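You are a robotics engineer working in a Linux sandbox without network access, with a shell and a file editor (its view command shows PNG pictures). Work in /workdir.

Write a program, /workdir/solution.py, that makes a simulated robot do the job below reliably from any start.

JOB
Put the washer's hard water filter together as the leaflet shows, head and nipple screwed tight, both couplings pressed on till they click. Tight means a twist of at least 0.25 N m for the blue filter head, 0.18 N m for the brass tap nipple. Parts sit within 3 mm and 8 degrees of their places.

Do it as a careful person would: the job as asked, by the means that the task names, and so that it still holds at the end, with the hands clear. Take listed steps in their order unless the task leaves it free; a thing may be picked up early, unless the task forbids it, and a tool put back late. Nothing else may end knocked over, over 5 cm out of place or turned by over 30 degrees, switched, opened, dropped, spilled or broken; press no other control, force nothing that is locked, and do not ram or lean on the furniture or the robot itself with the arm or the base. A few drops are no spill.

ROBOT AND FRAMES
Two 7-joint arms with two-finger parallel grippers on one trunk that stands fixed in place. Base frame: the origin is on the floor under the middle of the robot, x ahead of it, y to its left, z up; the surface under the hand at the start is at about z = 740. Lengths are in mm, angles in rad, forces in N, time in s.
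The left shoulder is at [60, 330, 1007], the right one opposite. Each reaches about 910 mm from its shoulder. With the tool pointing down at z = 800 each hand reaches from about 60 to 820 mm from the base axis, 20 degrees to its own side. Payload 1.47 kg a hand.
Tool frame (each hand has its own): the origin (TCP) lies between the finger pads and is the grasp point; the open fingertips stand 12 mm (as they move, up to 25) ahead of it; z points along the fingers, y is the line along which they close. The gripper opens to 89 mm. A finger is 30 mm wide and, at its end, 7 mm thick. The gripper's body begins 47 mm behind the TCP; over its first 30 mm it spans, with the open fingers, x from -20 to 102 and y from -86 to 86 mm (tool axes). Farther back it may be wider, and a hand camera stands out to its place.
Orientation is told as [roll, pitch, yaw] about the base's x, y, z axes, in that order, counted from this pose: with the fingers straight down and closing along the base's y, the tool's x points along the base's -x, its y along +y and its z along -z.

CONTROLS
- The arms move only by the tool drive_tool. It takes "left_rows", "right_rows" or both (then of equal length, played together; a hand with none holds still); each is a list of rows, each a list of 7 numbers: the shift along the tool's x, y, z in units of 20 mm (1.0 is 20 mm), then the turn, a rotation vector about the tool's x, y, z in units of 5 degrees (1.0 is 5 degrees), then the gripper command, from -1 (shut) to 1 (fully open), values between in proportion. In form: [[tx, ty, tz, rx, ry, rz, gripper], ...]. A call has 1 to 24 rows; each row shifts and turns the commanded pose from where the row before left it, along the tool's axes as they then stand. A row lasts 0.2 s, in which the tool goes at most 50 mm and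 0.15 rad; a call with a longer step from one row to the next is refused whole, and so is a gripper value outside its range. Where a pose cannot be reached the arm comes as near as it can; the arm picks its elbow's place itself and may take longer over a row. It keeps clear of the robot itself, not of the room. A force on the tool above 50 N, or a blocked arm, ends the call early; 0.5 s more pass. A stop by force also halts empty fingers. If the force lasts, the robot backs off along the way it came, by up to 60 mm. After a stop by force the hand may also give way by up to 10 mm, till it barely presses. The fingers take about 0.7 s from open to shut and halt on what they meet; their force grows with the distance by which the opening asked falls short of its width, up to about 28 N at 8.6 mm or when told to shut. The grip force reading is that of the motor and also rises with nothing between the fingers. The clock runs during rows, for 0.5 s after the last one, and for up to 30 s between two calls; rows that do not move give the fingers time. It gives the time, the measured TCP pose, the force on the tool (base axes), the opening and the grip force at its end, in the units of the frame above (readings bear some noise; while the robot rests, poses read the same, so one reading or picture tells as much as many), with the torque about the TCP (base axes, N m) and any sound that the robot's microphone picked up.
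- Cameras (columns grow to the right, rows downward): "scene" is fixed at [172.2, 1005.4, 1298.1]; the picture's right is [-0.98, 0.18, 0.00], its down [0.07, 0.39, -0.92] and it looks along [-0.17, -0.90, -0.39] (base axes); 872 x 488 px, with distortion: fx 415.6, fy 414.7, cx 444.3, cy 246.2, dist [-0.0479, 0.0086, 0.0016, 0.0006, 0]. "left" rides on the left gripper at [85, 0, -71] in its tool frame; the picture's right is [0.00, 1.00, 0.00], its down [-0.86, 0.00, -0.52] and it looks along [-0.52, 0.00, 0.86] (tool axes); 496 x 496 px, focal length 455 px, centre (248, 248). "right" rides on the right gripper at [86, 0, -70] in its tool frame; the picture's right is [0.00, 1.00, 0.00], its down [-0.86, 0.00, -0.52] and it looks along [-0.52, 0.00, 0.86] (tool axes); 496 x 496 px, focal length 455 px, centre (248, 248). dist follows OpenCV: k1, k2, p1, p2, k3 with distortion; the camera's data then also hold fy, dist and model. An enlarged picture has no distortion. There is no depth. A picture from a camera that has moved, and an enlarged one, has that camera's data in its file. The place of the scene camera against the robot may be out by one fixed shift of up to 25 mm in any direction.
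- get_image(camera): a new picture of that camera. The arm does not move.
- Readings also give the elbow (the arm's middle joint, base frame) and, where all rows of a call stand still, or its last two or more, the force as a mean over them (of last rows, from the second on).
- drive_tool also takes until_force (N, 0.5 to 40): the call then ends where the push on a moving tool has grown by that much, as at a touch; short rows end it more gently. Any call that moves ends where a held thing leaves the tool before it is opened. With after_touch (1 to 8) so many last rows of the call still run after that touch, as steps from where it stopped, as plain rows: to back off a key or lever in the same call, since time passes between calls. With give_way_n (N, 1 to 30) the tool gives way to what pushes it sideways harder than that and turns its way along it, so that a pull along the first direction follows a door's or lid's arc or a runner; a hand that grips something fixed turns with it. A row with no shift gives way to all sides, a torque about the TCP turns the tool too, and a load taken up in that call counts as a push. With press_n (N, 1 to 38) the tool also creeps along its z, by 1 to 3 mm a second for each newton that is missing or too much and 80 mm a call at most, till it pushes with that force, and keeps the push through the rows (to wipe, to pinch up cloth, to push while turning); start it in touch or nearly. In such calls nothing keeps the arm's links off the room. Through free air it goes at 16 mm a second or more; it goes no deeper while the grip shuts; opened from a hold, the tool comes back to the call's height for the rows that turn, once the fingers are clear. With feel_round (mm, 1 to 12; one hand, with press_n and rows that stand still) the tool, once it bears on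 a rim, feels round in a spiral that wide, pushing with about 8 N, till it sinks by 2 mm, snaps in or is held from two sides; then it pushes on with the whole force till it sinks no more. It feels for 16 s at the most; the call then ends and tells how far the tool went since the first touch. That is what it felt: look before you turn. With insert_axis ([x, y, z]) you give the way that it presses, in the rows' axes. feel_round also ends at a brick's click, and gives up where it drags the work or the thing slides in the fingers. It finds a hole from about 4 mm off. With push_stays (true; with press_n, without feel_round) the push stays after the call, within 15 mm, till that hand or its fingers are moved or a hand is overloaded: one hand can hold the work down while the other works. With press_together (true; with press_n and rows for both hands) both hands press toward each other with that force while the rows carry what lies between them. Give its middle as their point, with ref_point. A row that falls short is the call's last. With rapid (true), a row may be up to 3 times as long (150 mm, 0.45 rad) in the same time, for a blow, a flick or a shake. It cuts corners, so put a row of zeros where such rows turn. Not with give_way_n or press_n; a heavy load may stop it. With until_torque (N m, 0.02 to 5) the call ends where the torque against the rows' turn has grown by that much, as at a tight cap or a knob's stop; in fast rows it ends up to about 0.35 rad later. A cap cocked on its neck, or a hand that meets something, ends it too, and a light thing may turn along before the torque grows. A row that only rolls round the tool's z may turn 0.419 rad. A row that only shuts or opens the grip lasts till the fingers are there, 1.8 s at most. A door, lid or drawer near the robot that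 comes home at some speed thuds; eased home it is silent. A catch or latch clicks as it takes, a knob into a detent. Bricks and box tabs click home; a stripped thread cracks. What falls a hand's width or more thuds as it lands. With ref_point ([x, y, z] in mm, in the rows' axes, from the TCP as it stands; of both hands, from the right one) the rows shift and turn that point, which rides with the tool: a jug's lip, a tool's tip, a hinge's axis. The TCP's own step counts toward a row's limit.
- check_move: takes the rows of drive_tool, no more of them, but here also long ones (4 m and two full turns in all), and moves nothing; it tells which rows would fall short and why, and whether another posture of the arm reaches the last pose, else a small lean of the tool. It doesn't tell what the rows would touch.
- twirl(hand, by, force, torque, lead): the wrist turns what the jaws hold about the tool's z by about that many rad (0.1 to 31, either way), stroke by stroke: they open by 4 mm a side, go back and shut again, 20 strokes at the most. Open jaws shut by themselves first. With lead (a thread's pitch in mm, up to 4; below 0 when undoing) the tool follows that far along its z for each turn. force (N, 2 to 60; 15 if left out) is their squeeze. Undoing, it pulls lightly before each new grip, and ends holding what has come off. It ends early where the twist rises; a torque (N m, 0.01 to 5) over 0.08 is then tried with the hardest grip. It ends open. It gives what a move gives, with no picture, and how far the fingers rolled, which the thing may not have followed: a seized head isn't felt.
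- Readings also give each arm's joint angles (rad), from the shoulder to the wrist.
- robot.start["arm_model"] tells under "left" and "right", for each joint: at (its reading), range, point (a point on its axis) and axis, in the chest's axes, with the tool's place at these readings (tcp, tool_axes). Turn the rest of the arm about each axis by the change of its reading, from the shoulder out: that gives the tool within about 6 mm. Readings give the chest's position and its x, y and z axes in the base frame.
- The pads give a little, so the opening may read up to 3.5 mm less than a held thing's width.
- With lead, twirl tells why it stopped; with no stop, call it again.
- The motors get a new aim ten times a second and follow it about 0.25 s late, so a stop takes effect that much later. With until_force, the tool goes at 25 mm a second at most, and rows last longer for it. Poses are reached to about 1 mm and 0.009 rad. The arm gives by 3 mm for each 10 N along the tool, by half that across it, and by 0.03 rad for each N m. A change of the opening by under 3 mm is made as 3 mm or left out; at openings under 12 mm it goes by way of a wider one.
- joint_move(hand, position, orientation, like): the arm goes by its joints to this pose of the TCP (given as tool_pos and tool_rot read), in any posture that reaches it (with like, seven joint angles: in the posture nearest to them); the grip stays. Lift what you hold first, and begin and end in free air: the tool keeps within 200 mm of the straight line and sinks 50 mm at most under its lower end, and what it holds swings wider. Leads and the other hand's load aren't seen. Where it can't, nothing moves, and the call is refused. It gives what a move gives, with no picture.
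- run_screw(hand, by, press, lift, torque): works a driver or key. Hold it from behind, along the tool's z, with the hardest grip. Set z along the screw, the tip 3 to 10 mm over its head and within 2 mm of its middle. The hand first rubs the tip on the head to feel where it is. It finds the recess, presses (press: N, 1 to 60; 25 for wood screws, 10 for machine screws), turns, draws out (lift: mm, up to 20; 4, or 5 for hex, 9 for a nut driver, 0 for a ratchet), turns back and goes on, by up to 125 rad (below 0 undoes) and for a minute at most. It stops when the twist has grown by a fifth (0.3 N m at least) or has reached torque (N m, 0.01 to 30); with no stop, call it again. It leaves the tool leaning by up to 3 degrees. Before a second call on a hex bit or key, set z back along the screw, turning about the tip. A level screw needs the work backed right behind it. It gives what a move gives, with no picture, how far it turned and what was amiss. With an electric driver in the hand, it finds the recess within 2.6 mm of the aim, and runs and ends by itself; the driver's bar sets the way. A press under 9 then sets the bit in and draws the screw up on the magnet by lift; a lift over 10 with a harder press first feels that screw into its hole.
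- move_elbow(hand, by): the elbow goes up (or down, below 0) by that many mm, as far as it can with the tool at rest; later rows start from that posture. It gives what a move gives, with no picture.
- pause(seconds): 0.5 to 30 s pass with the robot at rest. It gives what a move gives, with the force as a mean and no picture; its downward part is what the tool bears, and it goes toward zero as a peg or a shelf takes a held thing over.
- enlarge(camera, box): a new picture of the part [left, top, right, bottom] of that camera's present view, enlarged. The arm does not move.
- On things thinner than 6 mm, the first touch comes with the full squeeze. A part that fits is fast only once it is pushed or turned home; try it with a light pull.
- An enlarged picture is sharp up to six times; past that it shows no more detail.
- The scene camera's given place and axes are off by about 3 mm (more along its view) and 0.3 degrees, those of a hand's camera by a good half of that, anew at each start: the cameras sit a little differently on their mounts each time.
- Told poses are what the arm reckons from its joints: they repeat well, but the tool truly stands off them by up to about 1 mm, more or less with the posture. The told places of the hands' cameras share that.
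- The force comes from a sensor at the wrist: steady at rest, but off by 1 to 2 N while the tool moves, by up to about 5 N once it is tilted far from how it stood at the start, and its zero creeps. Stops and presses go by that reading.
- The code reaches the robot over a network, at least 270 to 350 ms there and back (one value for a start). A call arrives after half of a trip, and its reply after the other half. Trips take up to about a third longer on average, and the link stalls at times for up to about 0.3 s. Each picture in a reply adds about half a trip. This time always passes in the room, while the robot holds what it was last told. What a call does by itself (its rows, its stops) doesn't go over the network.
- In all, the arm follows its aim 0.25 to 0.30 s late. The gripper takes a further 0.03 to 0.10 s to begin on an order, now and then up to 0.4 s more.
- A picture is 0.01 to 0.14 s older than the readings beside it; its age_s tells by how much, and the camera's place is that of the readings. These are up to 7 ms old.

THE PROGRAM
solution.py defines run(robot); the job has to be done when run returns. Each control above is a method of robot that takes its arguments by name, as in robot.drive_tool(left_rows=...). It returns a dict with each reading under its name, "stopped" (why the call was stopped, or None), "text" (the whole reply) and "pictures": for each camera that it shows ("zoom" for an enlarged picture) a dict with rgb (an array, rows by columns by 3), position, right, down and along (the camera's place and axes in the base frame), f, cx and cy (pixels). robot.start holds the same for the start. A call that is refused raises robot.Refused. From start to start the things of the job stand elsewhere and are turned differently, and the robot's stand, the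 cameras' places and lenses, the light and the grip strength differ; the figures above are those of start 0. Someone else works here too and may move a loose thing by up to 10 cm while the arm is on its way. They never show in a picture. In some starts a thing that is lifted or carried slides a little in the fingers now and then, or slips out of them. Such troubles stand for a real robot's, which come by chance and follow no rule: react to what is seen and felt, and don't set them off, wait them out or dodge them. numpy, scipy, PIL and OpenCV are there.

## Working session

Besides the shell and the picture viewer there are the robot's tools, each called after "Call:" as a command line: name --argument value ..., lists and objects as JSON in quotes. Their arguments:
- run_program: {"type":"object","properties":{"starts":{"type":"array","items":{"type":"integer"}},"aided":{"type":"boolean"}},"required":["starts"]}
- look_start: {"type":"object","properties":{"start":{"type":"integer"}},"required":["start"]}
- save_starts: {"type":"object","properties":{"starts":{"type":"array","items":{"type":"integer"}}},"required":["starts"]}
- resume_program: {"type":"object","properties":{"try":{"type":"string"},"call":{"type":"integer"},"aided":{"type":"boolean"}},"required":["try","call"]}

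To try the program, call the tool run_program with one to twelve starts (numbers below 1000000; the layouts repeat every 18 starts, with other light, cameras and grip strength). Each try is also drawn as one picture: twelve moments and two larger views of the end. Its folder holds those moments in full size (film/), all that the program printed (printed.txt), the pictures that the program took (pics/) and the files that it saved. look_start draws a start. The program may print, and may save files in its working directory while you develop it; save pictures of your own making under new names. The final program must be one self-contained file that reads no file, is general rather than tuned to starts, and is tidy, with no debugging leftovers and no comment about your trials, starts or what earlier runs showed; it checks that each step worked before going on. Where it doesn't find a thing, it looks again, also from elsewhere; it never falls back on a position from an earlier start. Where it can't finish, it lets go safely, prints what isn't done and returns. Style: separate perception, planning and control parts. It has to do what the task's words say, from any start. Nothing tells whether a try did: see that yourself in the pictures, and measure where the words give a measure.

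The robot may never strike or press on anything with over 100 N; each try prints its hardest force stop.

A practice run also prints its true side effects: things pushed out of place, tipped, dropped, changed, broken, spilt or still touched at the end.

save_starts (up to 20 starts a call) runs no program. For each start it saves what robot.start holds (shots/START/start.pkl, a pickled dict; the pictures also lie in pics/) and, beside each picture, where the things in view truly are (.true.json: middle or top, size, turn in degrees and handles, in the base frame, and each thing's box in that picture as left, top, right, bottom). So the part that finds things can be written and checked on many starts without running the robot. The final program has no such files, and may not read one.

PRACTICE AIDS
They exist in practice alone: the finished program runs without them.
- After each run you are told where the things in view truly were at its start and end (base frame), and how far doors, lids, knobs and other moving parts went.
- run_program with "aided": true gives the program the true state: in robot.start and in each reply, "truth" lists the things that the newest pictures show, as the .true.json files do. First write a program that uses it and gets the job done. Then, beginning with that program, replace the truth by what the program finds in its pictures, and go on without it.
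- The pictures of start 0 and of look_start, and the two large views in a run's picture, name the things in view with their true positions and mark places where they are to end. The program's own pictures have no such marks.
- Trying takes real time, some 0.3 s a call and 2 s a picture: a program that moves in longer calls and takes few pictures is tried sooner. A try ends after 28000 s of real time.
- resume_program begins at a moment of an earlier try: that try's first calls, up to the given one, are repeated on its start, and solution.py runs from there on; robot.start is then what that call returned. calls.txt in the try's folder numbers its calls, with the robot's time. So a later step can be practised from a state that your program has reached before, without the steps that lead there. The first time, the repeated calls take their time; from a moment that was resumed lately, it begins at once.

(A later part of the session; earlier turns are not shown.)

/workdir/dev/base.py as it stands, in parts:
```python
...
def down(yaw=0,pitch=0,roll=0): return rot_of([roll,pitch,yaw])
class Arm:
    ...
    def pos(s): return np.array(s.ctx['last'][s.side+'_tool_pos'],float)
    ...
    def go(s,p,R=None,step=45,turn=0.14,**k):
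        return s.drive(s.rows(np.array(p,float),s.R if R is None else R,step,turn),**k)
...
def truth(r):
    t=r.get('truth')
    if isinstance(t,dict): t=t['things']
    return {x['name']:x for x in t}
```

View /tmp/a.png

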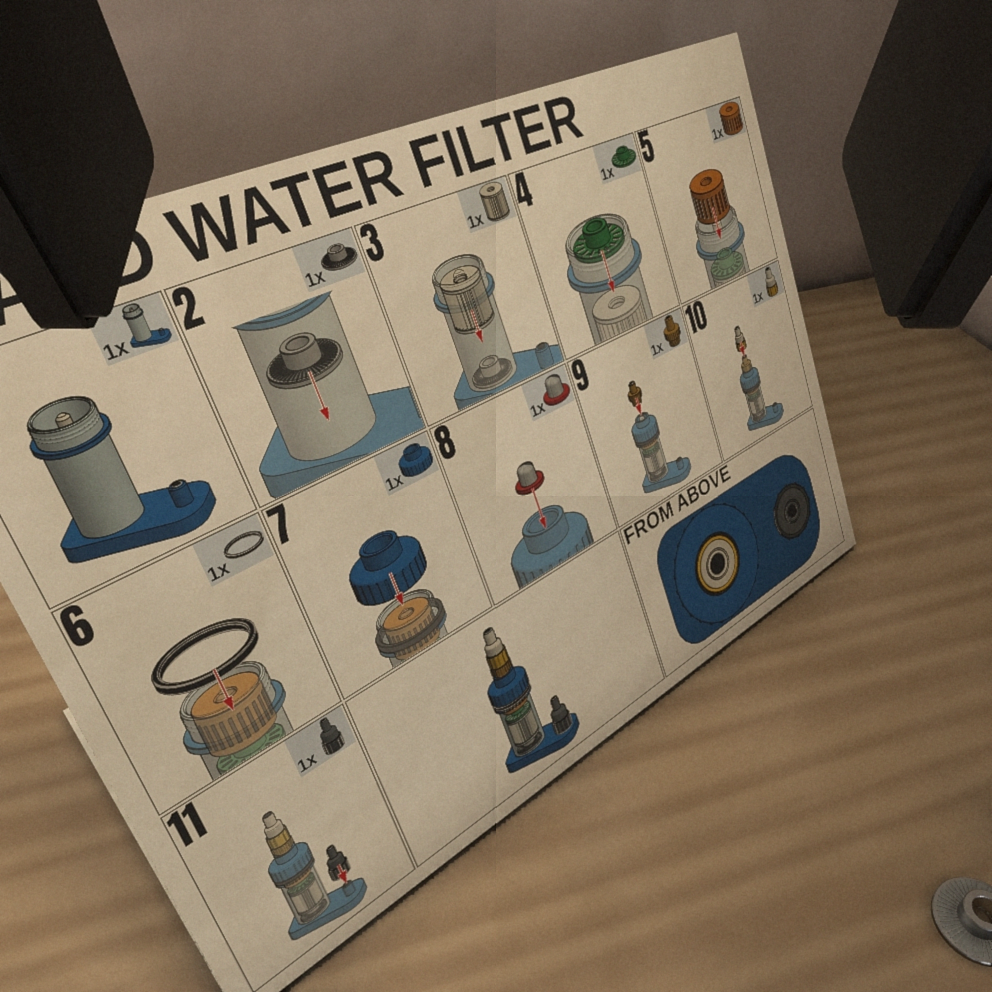

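```bash
cd /workdir; cat >> dev/base.py <<'EOF'
def proj(pic,P):
    d=np.asarray(P,float)-pic['position']
    z=d@pic['along']
    return np.stack([pic['cx']+pic['f']*(d@pic['right'])/z, pic['cy']+pic['f']*(d@pic['down'])/z],-1)
CAMP=np.array([85.,0,-71]); CAMA=np.array([-0.518,0,0.855])
def look_pose(target,dist,yaw,elev):
    """camera looks at target from dist, heading yaw, elev = angle below horizontal"""
    R=down(yaw,elev-np.radians(58.8))
    cam=np.array(target,float)-dist*(R@CAMA)
    return cam-R@CAMP,R
def zoom_at(robot,cam,pic,P,half_mm):
    c=proj(pic,P); d=np.linalg.norm(np.array(P)-pic['position']); h=max(pic['f']*half_mm/d,20)
    c=np.clip(c,h,496-h)
    return robot.enlarge(camera=cam,box=[float(c[0]-h),float(c[1]-h),float(c[0]+h),float(c[1]+h)])
EOF
cat dev/base.py > solution.py; cat >> solution.py <<'EOF'
def run(robot):
    ctx={'last':robot.start}
    L=Arm(robot,'left',ctx);Rr=Arm(robot,'right',ctx)
    T=truth(robot.start)
    r=L.go([600,30,1100],down(0.3,-0.3))
    print(r['text'])
    robot.get_image(camera='left')
    for i in range(3):
      for j in range(3):
        x=70+i*120;y=130+j*95
        r=robot.enlarge(camera='left',box=[x,y,x+124,y+124])
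    def view(A,P,half,dist,yaw,elev):
        p,R=look_pose(P,dist,yaw,np.radians(elev))
        A.go([A.pos[0],A.pos[1],max(A.pos[2],950)])
        A.go([p[0],p[1],max(p[2],950)],R)
        r=A.go(p,R)
        print(P,p,A.pos,r['stopped'])
        pic=robot.get_image(camera=A.side)['pictures'][A.side]
        zoom_at(robot,A.side,pic,P,half)
    for n in ['orange descaler cartridge','white pleated cartridge','green divider','black sealing ring']:
        view(L,T[n]['centre'],40,260,0.2,45)
    L.go([450,330,1050],down(0.3))
    for n in ['blue filter head','steel strainer','brass tap nipple','red screen washer','yellow hose coupling','grey hose coupling']:
        view(Rr,T[n]['centre'],35,300,0,60)
    view(Rr,T['clear filter bowl']['centre'],75,330,1.0,40)
EOF
```

```text
(no output)
```

Call:
run_program --starts '[3]' --aided true

```text
start 3: the program ran to its end; ended at 64 s after 67 calls; force stops 0; side effects: none; picture: runs/003_start3/film.png
truly, at the start (base frame, mm): clear filter bowl middle [427.0, -190.0, 791.0], turned 178.0 degrees; steel strainer middle [597.0, -159.0, 746.0], turned -6.0 degrees; white pleated cartridge middle [421.0, 139.0, 758.0], turned 92.0 degrees; green divider middle [458.0, 62.0, 746.0], turned -132.0 degrees; orange descaler cartridge middle [541.0, 236.0, 753.0], turned -10.0 degrees; black sealing ring middle [571.0, 31.0, 755.0], turned -74.0 degrees; red screen washer middle [475.0, -271.0, 747.0], turned -19.0 degrees; blue filter head middle [404.0, -81.0, 755.0], turned -97.0 degrees; brass tap nipple middle [616.0, -211.0, 754.0], turned 177.0 degrees; yellow hose coupling middle [438.0, -383.0, 752.0], turned 170.0 degrees; grey hose coupling middle [586.0, -359.0, 752.0], turned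 -152.0 degrees; wooden ring rest middle [571.0, 31.0, 746.0], turned -74.0 degrees; leaflet middle [825.0, -19.0, 873.0], turned -70.0 degrees
truly, at the end (base frame, mm): clear filter bowl middle [427.0, -190.0, 791.0], turned 178.0 degrees; steel strainer middle [597.0, -159.0, 746.0], turned -6.0 degrees; white pleated cartridge middle [421.0, 139.0, 758.0], turned 92.0 degrees; green divider middle [458.0, 62.0, 746.0], turned -132.0 degrees; orange descaler cartridge middle [541.0, 236.0, 753.0], turned -10.0 degrees; black sealing ring middle [571.0, 31.0, 755.0], turned -74.0 degrees; red screen washer middle [475.0, -271.0, 747.0], turned -19.0 degrees; blue filter head middle [404.0, -81.0, 755.0], turned -97.0 degrees; brass tap nipple middle [616.0, -211.0, 754.0], turned 177.0 degrees; yellow hose coupling middle [438.0, -383.0, 752.0], turned 170.0 degrees; grey hose coupling middle [586.0, -359.0, 752.0], turned -152.0 degrees; white guide roller middle [590.0, 420.0, 748.0], turned -90.0 degrees; white guide roller middle [590.0, 470.0, 748.0], turned -90.0 degrees; white guide roller middle [590.0, 520.0, 748.0], turned -90.0 degrees; black spacer middle [645.0, 465.0, 749.0], turned -90.0 degrees; black spacer middle [645.0, 520.0, 749.0], turned -90.0 degrees
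clock: 2.4
left_tool_pos: [600.0, 31.0, 1100.5]
left_tool_rot: [0.0, -0.298, 0.296]
left_wrist_force: [0.1, 0.4, -0.8]
left_wrist_torque: [-0.04, -0.01, -0.01]
left_opening: 88.8
left_gripper_force: 0.1
left_joint angles: [0.543, 0.346, 0.063, 1.281, -0.26, 1.333, -2.208]
left_elbow: [184.9, 251.1, 1264.9]
right_tool_pos: [383.1, -259.7, 1060.6]
right_tool_rot: [0.0, 0.0, 0.0]
right_wrist_force: [0.0, 0.0, -0.1]
right_wrist_torque: [-0.01, 0.0, -0.02]
right_opening: 88.8
right_gripper_force: 0.1
right_joint angles: [-1.011, -0.876, 0.794, 2.201, 0.579, 1.63, 2.747]
right_elbow: [-15.0, -139.0, 1222.9]
left joints allow a turn about the tool's z of: [0.873, -5.411]
chest position: [0.1, -0.1, 1007.0]
chest axes: [[1.0, 0.0, 0.0], [0.0, 1.0, 0.0], [0.0, 0.0, 1.0]]
head pan, tilt: [-0.035, 0.972]
[541.0, 236.0, 753.0] [458.34504319 219.24501077 888.08227438] [458.2 219.1 887.7] None
[421.0, 139.0, 758.0] [338.34504319 122.24501077 893.08227438] [337.7 122.5 892.7] None
[458.0, 62.0, 746.0] [375.34504319  45.24501077 881.08227438] [376.2  44.4 881.6] None
[571.0, 31.0, 755.0] [488.34504319  14.24501077 890.08227438] [488.2  14.8 889.5] None
[404.0, -81.0, 755.0] [337.50025877 -81.         941.93366314] [337.9 -81.3 942.3] None
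[597.0, -159.0, 746.0] [ 530.50025877 -159.          932.93366314] [ 530.1 -158.3  933.7] None
[616.0, -211.0, 754.0] [ 549.50025877 -211.          940.93366314] [ 549.8 -211.3  941.1] None
[475.0, -271.0, 747.0] [ 408.50025877 -271.          933.93366314] [ 408.5 -270.9  933.9] None
[438.0, -383.0, 752.0] [ 371.50025877 -383.          938.93366314] [ 370.9 -382.5  938.5] None
[586.0, -359.0, 752.0] [ 519.50025877 -359.          938.93366314] [ 519.1 -360.7  939. ] None
[427.0, -190.0, 791.0] [ 346.27805803 -315.71697598  963.18947743] [ 345.7 -315.9  962.9] None
```

```bash
cd /workdir; cat > dev/mont.py <<'EOF'
import sys
from PIL import Image, ImageDraw
def mont(files,out,cols=3,size=496,rot=True,gain=1.0):
    n=len(files); rows=(n+cols-1)//cols
    W=Image.new('RGB',(cols*size,rows*size))
    for i,f in enumerate(files):
        im=Image.open(f).convert('RGB')
        if rot: im=im.rotate(180)
        im.thumbnail((size,size))
        if gain!=1: im=im.point(lambda v:int(255*(v/255)**(1/gain)))
        ImageDraw.Draw(im).text((3,3),f.split('/')[-1],fill=(255,255,0))
        W.paste(im,(size*(i%cols),size*(i//cols)))
    W.save(out)
if __name__=='__main__':
    import argparse
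    a=argparse.ArgumentParser(); a.add_argument('f',nargs='+'); a.add_argument('-o',default='/tmp/a.png'); a.add_argument('-c',type=int,default=3); a.add_argument('-s',type=int,default=496); a.add_argument('-n',action='store_true'); a.add_argument('-g',type=float,default=1.0)
    a=a.parse_args(); mont(a.f,a.o,a.c,a.s,not a.n,a.g)
EOF
ls runs/003_start3/pics/*zoom.png; Z=(runs/003_start3/pics/*zoom.png); python3 dev/mont.py ${Z[8]} ${Z[5]} ${Z[2]} ${Z[7]} ${Z[4]} ${Z[1]} ${Z[6]} ${Z[3]} ${Z[0]} -g 1.3; python3 dev/mont.py ${Z[@]:9} -o /tmp/b.png -c 4 -g 1.3
```

```text
runs/003_start3/pics/003_zoom.png
runs/003_start3/pics/004_zoom.png
runs/003_start3/pics/005_zoom.png
runs/003_start3/pics/006_zoom.png
runs/003_start3/pics/007_zoom.png
runs/003_start3/pics/008_zoom.png
runs/003_start3/pics/010_zoom.png
runs/003_start3/pics/011_zoom.png
runs/003_start3/pics/012_zoom.png
runs/003_start3/pics/018_zoom.png
runs/003_start3/pics/024_zoom.png
runs/003_start3/pics/030_zoom.png
runs/003_start3/pics/036_zoom.png
runs/003_start3/pics/043_zoom.png
runs/003_start3/pics/049_zoom.png
runs/003_start3/pics/055_zoom.png
runs/003_start3/pics/061_zoom.png
runs/003_start3/pics/066_zoom.png
runs/003_start3/pics/072_zoom.png
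runs/003_start3/pics/078_zoom.png
```

View /tmp/a.png

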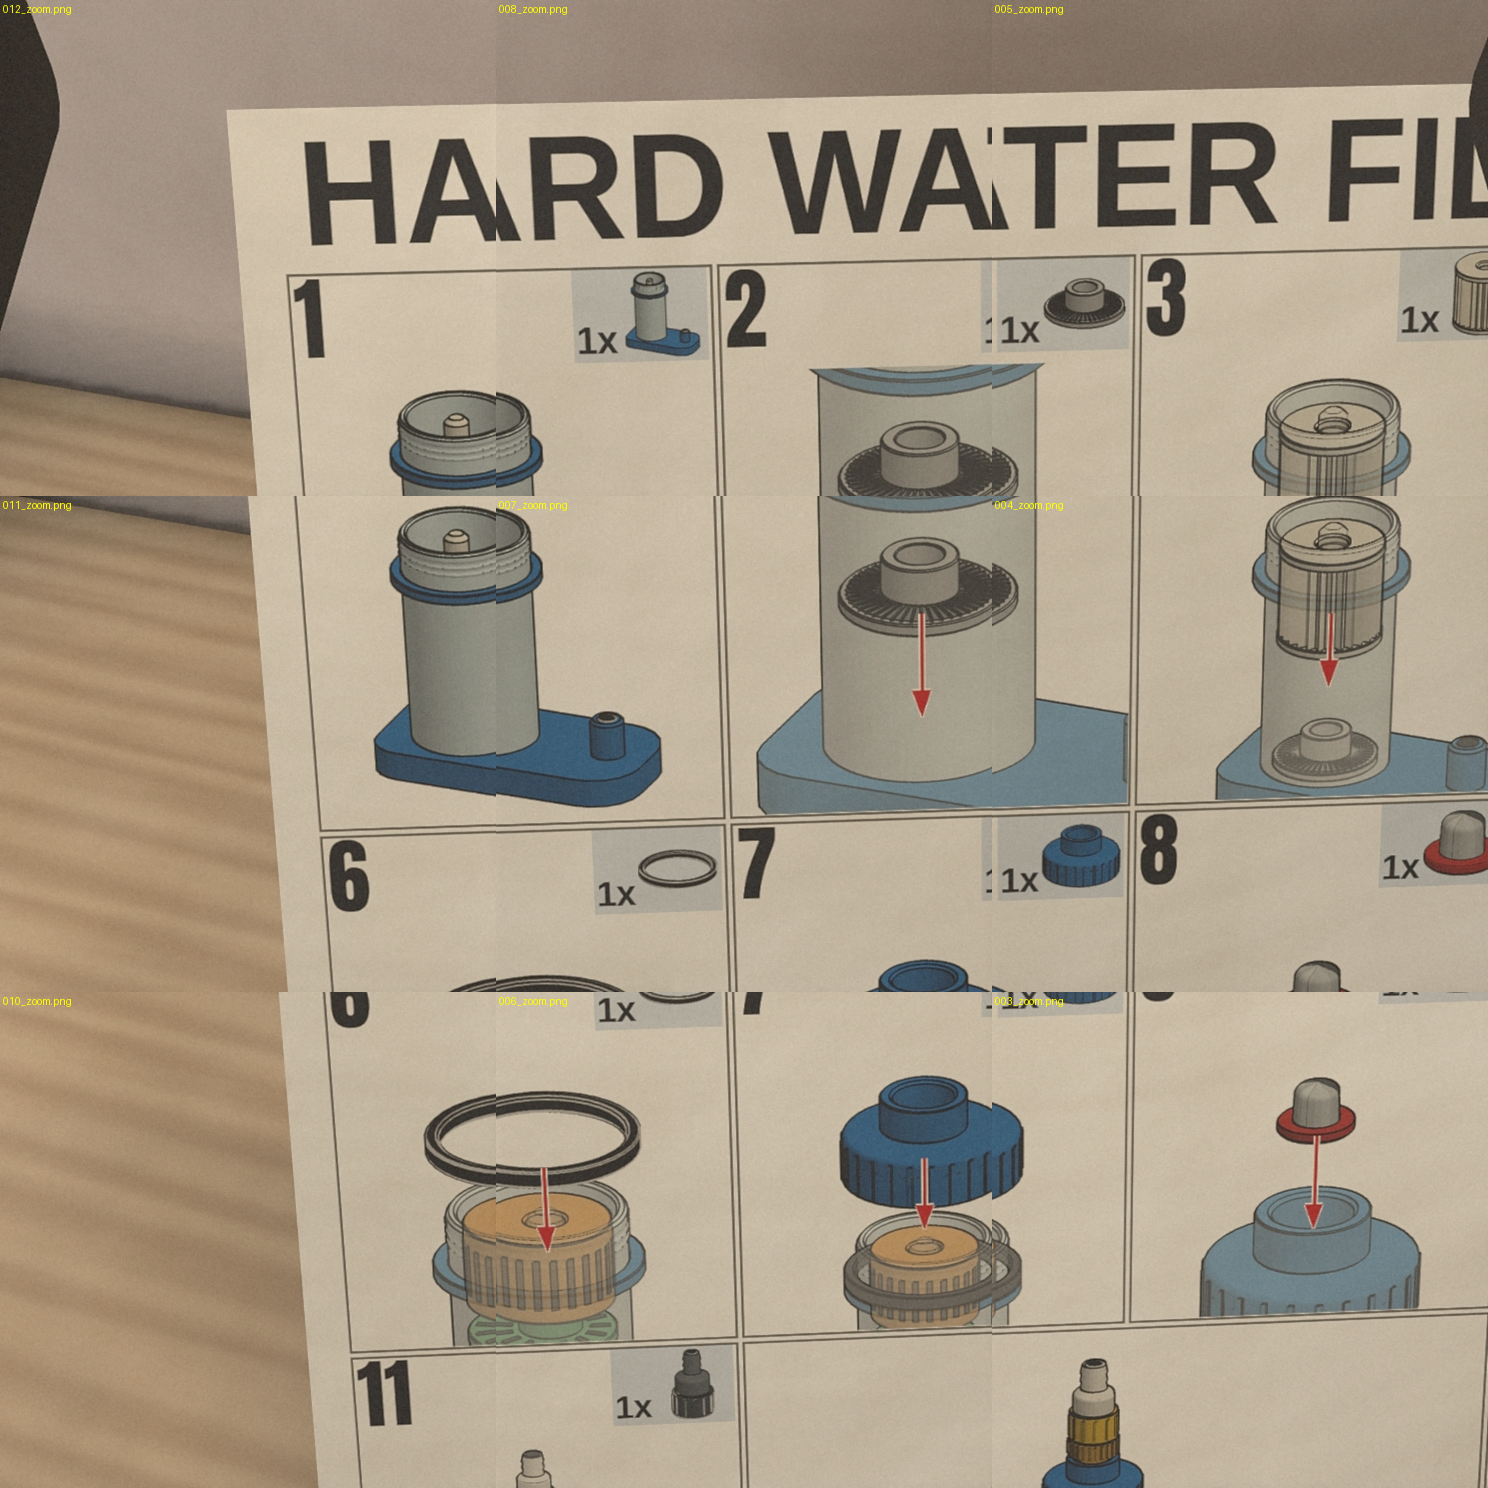

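View /tmp/b.png

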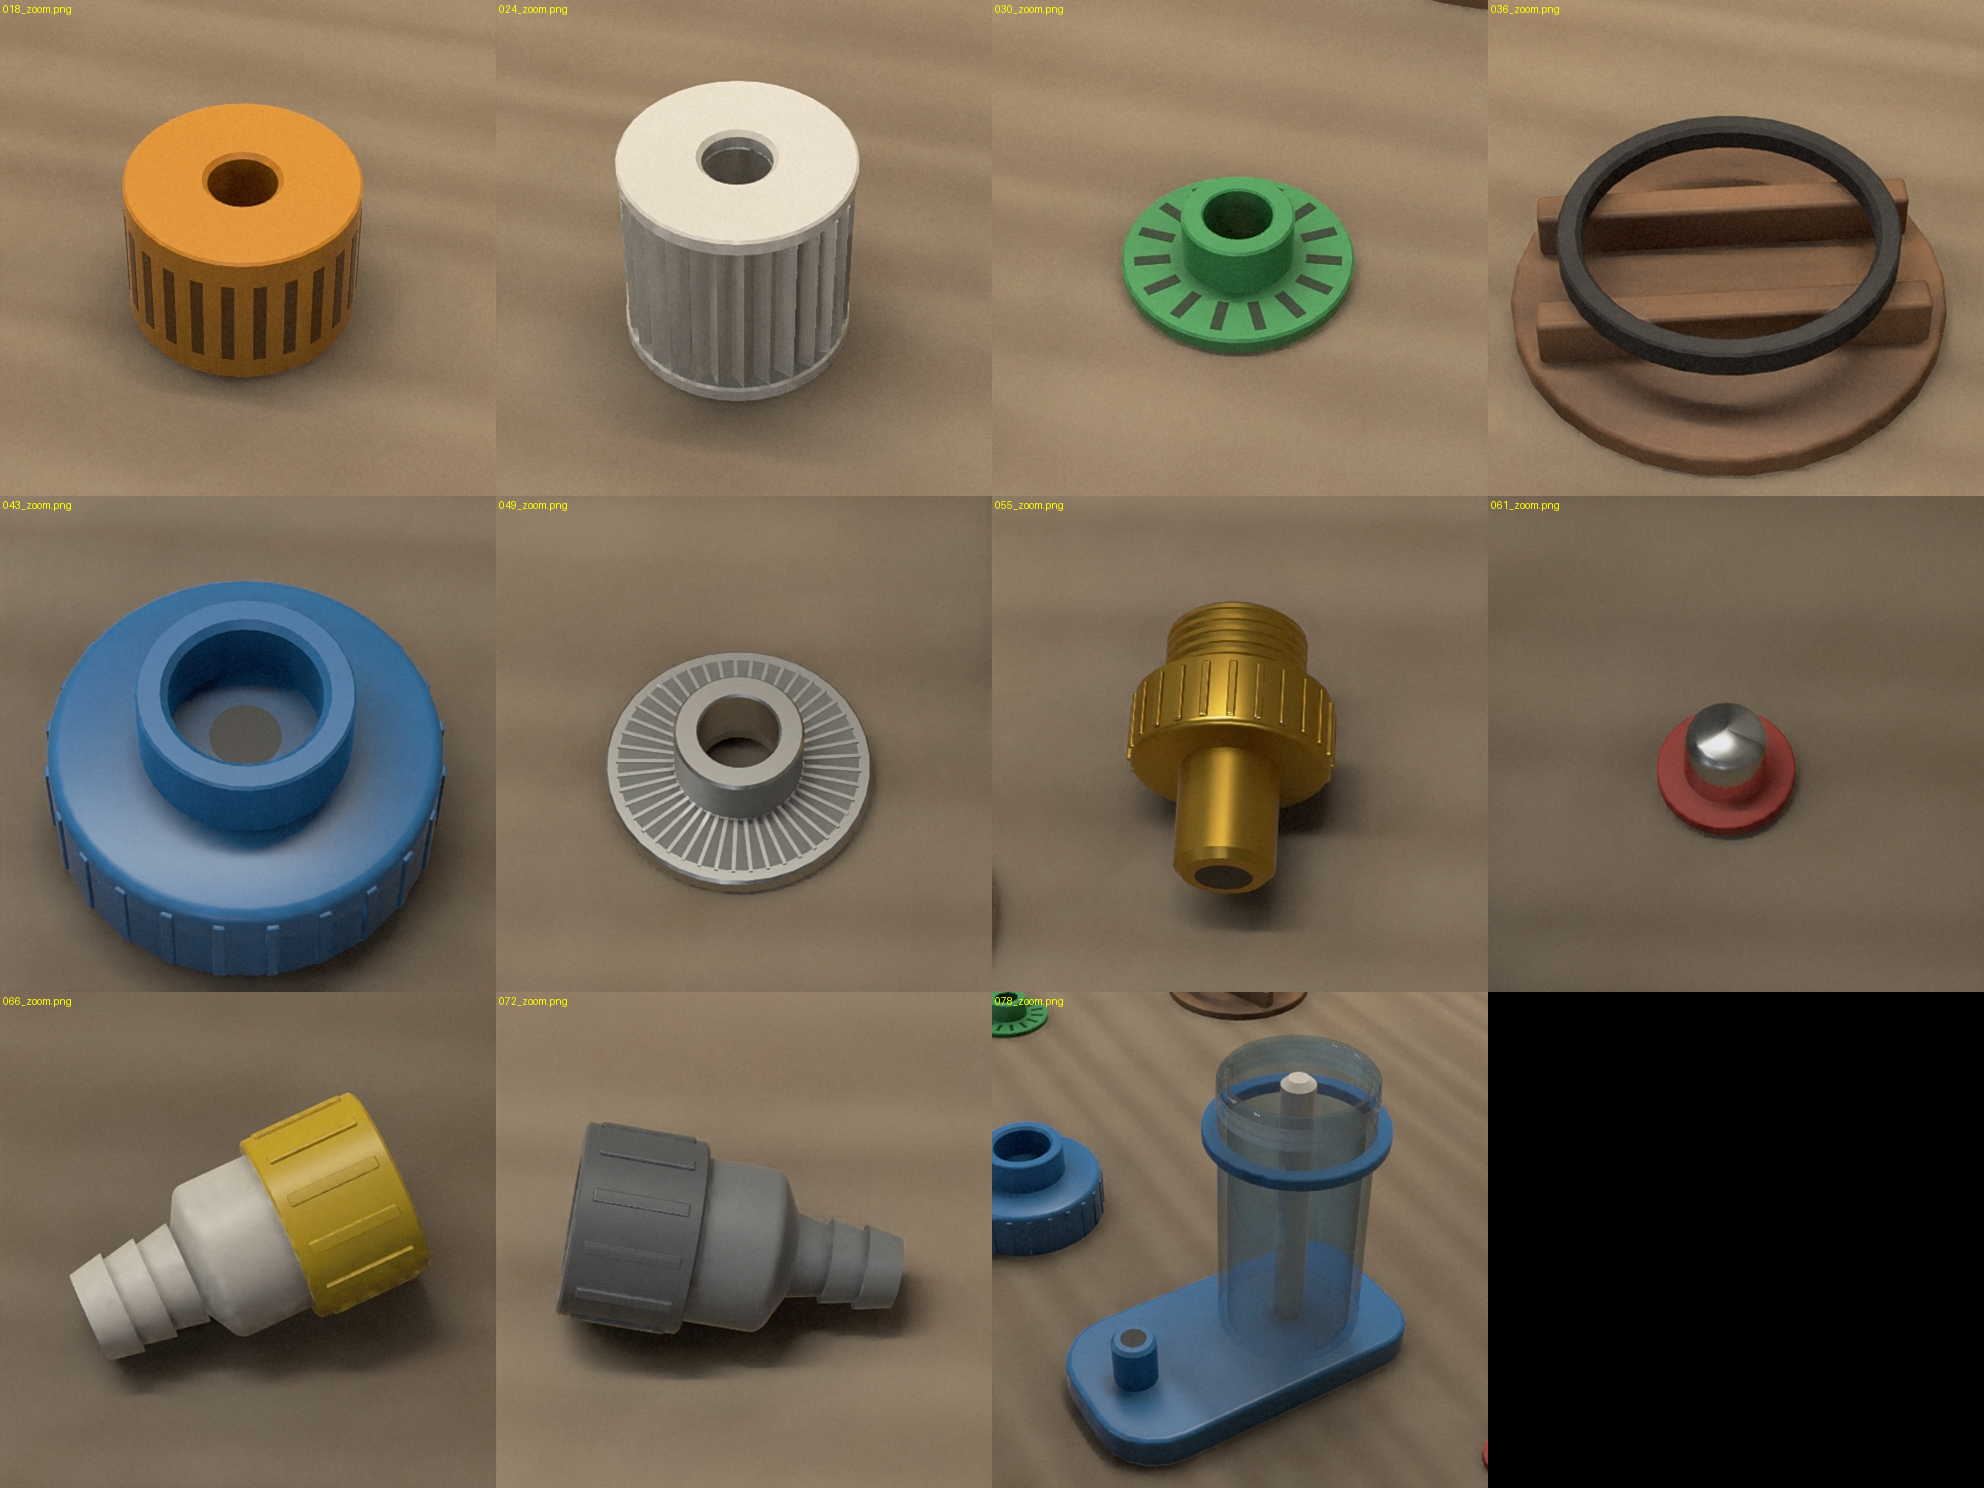

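```bash
cd /workdir; python3 dev/mont.py $(for s in $(seq 0 17); do echo shots/$s/pics/000_right.png; done) -c 6 -s 330
```

```text
(no output)
```

View /tmp/a.png

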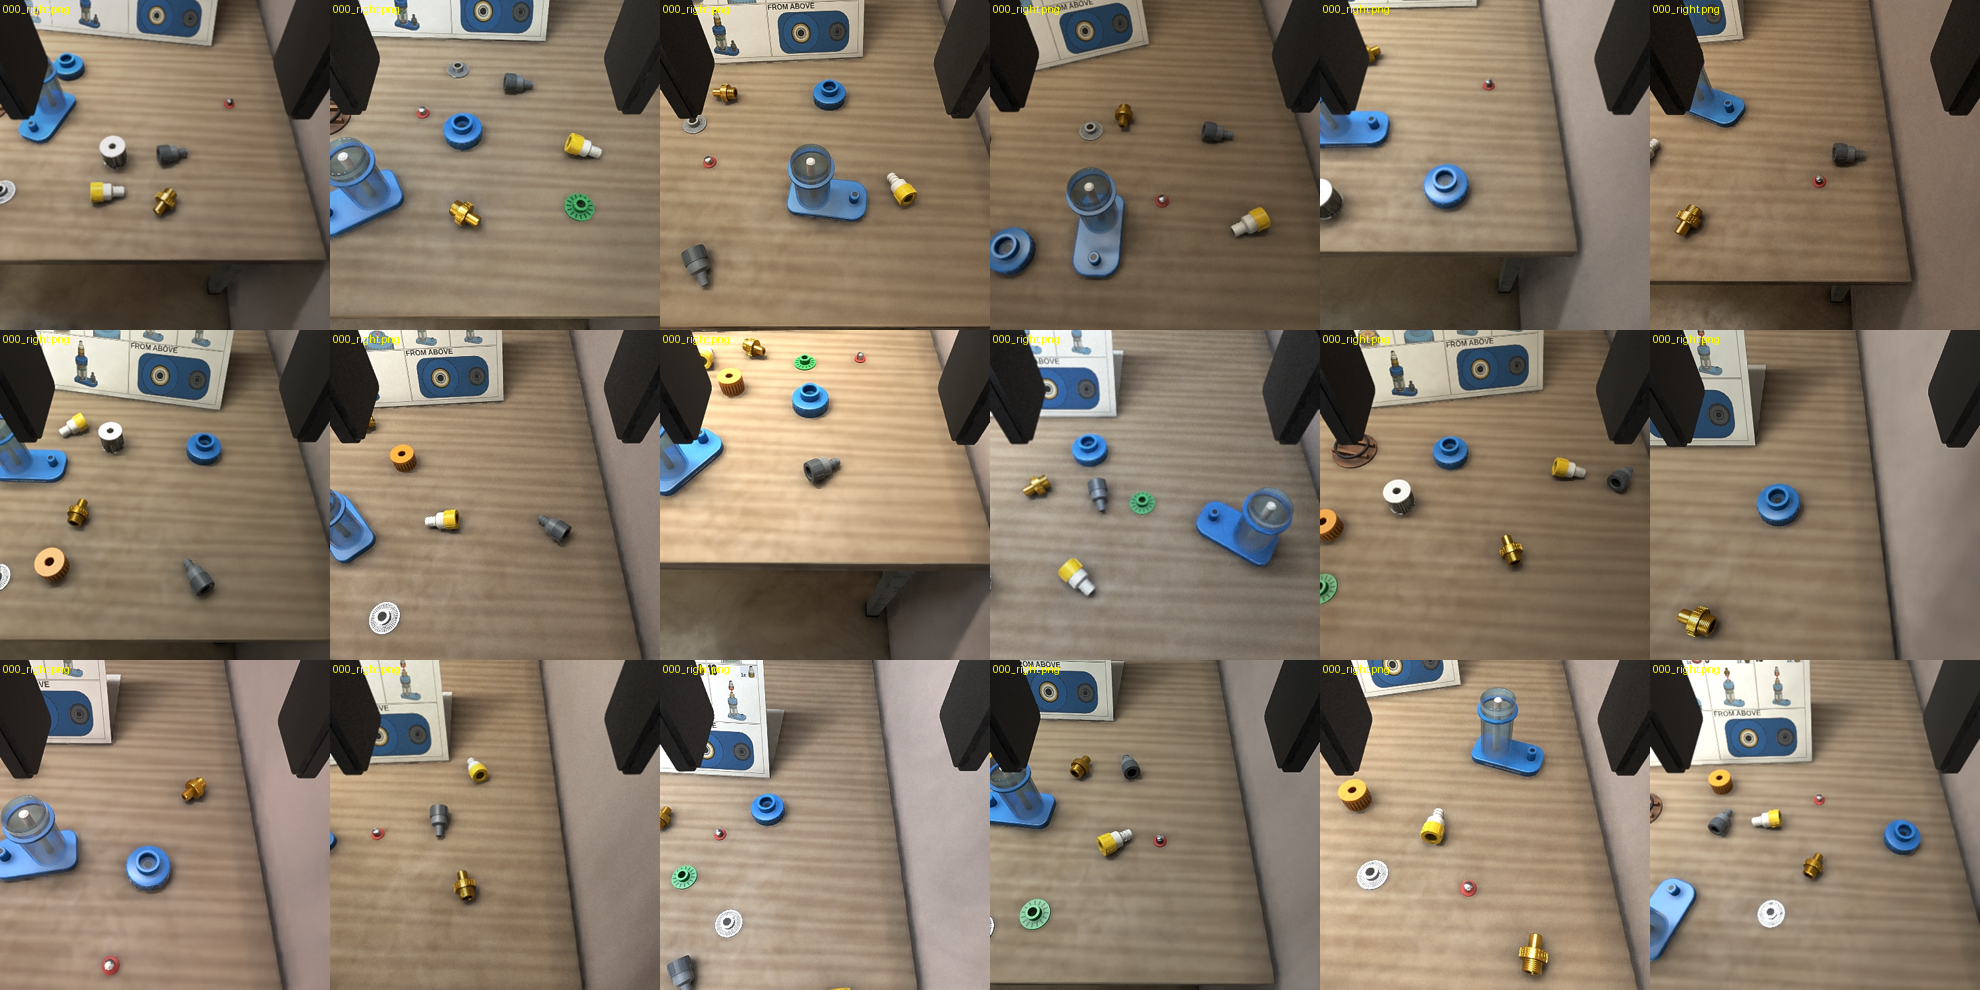

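```bash
cd /workdir; cat > dev/geo0.py <<'EOF'
import numpy as np, cv2, json
from PIL import Image
from scipy.spatial.transform import Rotation as Rot
def load(path):
    d=json.load(open(path.replace('.png','.json')))
    d={k:(np.array(v,float) if isinstance(v,list) else v) for k,v in d.items()}
    d['rgb']=np.array(Image.open(path).convert('RGB')); return d
def unit(v): v=np.asarray(v,float); return v/np.linalg.norm(v,axis=-1,keepdims=True)
class View:
    def __init__(s,p):
        s.pos=np.array(p['position'],float); s.R=np.array([p['right'],p['down'],p['along']],float)
        s.f=p['f']; s.c=np.array([p['cx'],p['cy']])-0.5; s.rgb=p['rgb']
    def project(s,P):
        q=(P-s.pos)@s.R.T; return s.c+s.f*q[...,:2]/q[...,2:]
    def ray(s,uv):
        q=(np.asarray(uv,float)-s.c)/s.f; return unit(np.concatenate([q,np.ones(q.shape[:-1]+(1,))],-1)@s.R)
    def on_plane(s,uv,z):
        d=s.ray(uv); return s.pos+d*((z-s.pos[2])/d[...,2:])
def frame(axis):
    a=unit(axis); u=unit(np.cross([0,1,0] if abs(a[1])<.9 else [1,0,0],a)); return np.array([u,np.cross(a,u),a]).T
def circle(o,axis,r,h,n=120):
    F=frame(axis); t=np.linspace(0,2*np.pi,n)
    return o+np.stack([r*np.cos(t),r*np.sin(t),h+0*t],1)@F.T
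def draw(v,o,axis,prof,scale=2):
    im=cv2.resize(v.rgb,None,fx=scale,fy=scale,interpolation=cv2.INTER_CUBIC)
    im=(255*(im/255.)**.75).astype(np.uint8)
    for r,h in prof:
        for p in (v.project(circle(o,axis,r,h))+.5)*scale-.5:
            cv2.circle(im,(int(round(p[0])),int(round(p[1]))),0,(255,0,255),-1)
    return im
EOF
cat dev/base.py > solution.py; cat >> solution.py <<'EOF'
def run(robot):
    ctx={'last':robot.start}
    L=Arm(robot,'left',ctx);Rr=Arm(robot,'right',ctx)
    T=truth(robot.start)
    def view(A,P,half,dist,yaw,elev,extra=()):
        p,R=look_pose(P,dist,yaw,np.radians(elev))
        A.go([A.pos[0],A.pos[1],max(A.pos[2],950)])
        A.go([p[0],p[1],max(p[2],950)],R)
        r=A.go(p,R)
        print(P,p,A.pos,r['stopped'])
        pic=robot.get_image(camera=A.side)['pictures'][A.side]
        zoom_at(robot,A.side,pic,P,half)
        for q,h in extra: zoom_at(robot,A.side,pic,q,h)
    C=lambda n:np.array(T[n]['centre'])
    Rr.go([380,-400,1060])
    view(L,C('green divider'),30,400,-0.6,20)
    view(L,C('blue filter head'),35,400,-1.3,20,[([405+45,-190,825],36),([400,-190,755],30),([455,-190,755],35)])
    view(L,C('black sealing ring'),40,400,-0.9,20,[(C('steel strainer'),30)])
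    L.go([450,330,1050],down(0.3))
    view(Rr,C('red screen washer'),20,330,0.7,25)
    view(Rr,C('brass tap nipple'),28,250,0,88)
    view(Rr,C('yellow hose coupling'),30,250,0,88)
    view(Rr,[440,-190,800],70,330,0,88)
    r=Rr.go([520,-150,1100],down(0.3,-0.3))
    robot.get_image(camera='right')
    for b in ([60,200,200,340],[160,200,300,340],[60,300,200,440],[160,300,300,440]): robot.enlarge(camera='right',box=b)
EOF
```

```text
(no output)
```

Call:
run_program --starts '[3]' --aided true

```text
start 3: the program ran to its end; ended at 50 s after 47 calls; force stops 0; side effects: none; picture: runs/004_start3/film.png
truly, at the start (base frame, mm): clear filter bowl middle [427.0, -190.0, 791.0], turned 178.0 degrees; steel strainer middle [597.0, -159.0, 746.0], turned -6.0 degrees; white pleated cartridge middle [421.0, 139.0, 758.0], turned 92.0 degrees; green divider middle [458.0, 62.0, 746.0], turned -132.0 degrees; orange descaler cartridge middle [541.0, 236.0, 753.0], turned -10.0 degrees; black sealing ring middle [571.0, 31.0, 755.0], turned -74.0 degrees; red screen washer middle [475.0, -271.0, 747.0], turned -19.0 degrees; blue filter head middle [404.0, -81.0, 755.0], turned -97.0 degrees; brass tap nipple middle [616.0, -211.0, 754.0], turned 177.0 degrees; yellow hose coupling middle [438.0, -383.0, 752.0], turned 170.0 degrees; grey hose coupling middle [586.0, -359.0, 752.0], turned -152.0 degrees; wooden ring rest middle [571.0, 31.0, 746.0], turned -74.0 degrees; leaflet middle [825.0, -19.0, 873.0], turned -70.0 degrees
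truly, at the end (base frame, mm): clear filter bowl middle [427.0, -190.0, 791.0], turned 178.0 degrees; steel strainer middle [597.0, -159.0, 746.0], turned -6.0 degrees; white pleated cartridge middle [421.0, 139.0, 758.0], turned 92.0 degrees; green divider middle [458.0, 62.0, 746.0], turned -132.0 degrees; orange descaler cartridge middle [541.0, 236.0, 753.0], turned -10.0 degrees; black sealing ring middle [571.0, 31.0, 755.0], turned -74.0 degrees; red screen washer middle [475.0, -271.0, 747.0], turned -19.0 degrees; blue filter head middle [404.0, -81.0, 755.0], turned -97.0 degrees; brass tap nipple middle [616.0, -211.0, 754.0], turned 177.0 degrees; grey hose coupling middle [586.0, -359.0, 752.0], turned -152.0 degrees; white guide roller middle [590.0, 420.0, 748.0], turned -90.0 degrees; white guide roller middle [590.0, 470.0, 748.0], turned -90.0 degrees; white guide roller middle [590.0, 520.0, 748.0], turned -90.0 degrees; black spacer middle [645.0, 465.0, 749.0], turned -90.0 degrees; wooden ring rest middle [571.0, 31.0, 746.0], turned -74.0 degrees; black spacer middle [645.0, 520.0, 749.0], turned -90.0 degrees
[458.  62. 746.] [239.24914298 211.65551315 880.62960275] [256.7 202.7 958.6] None
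[404. -81. 755.] [333.1008446  174.38602121 889.62960275] [315.1 179.3 950.1] None
[571.  31. 755.] [406.24555243 238.61667098 889.62960275] [406.3 235.7 930.7] None
stopped stopped in row 7 (right hand): the arm was blocked; the commanded pose is now the measured one
stopped stopped in row 3 (right hand): the arm was blocked; the commanded pose is now the measured one
[ 475. -271.  747.] [ 330.53918939 -392.67766221  874.65432549] [ 340.9 -372.5  932.3] stopped in row 3 (right hand): the arm was blocked; the commanded pose is now the measured one
[ 616. -211.  754.] [ 646.7969339  -211.          900.31938136] [ 630.2 -218.8  938.3] None
[ 438. -383.  752.] [ 468.7969339  -383.          898.31938136] [ 469.3 -383.6  897.8] None
[440, -190, 800] [ 467.99264371 -190.         1026.24415572] [ 468.2 -189.6 1025.4] None
```

```bash
cd /workdir; ls runs/004_start3/pics/*zoom.png; python3 dev/mont.py runs/004_start3/pics/*zoom.png -c 4 -g 1.3
```

```text
runs/004_start3/pics/007_zoom.png
runs/004_start3/pics/013_zoom.png
runs/004_start3/pics/014_zoom.png
runs/004_start3/pics/015_zoom.png
runs/004_start3/pics/016_zoom.png
runs/004_start3/pics/022_zoom.png
runs/004_start3/pics/023_zoom.png
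runs/004_start3/pics/031_zoom.png
runs/004_start3/pics/037_zoom.png
runs/004_start3/pics/043_zoom.png
runs/004_start3/pics/049_zoom.png
runs/004_start3/pics/052_zoom.png
runs/004_start3/pics/053_zoom.png
runs/004_start3/pics/055_zoom.png
runs/004_start3/pics/056_zoom.png
```

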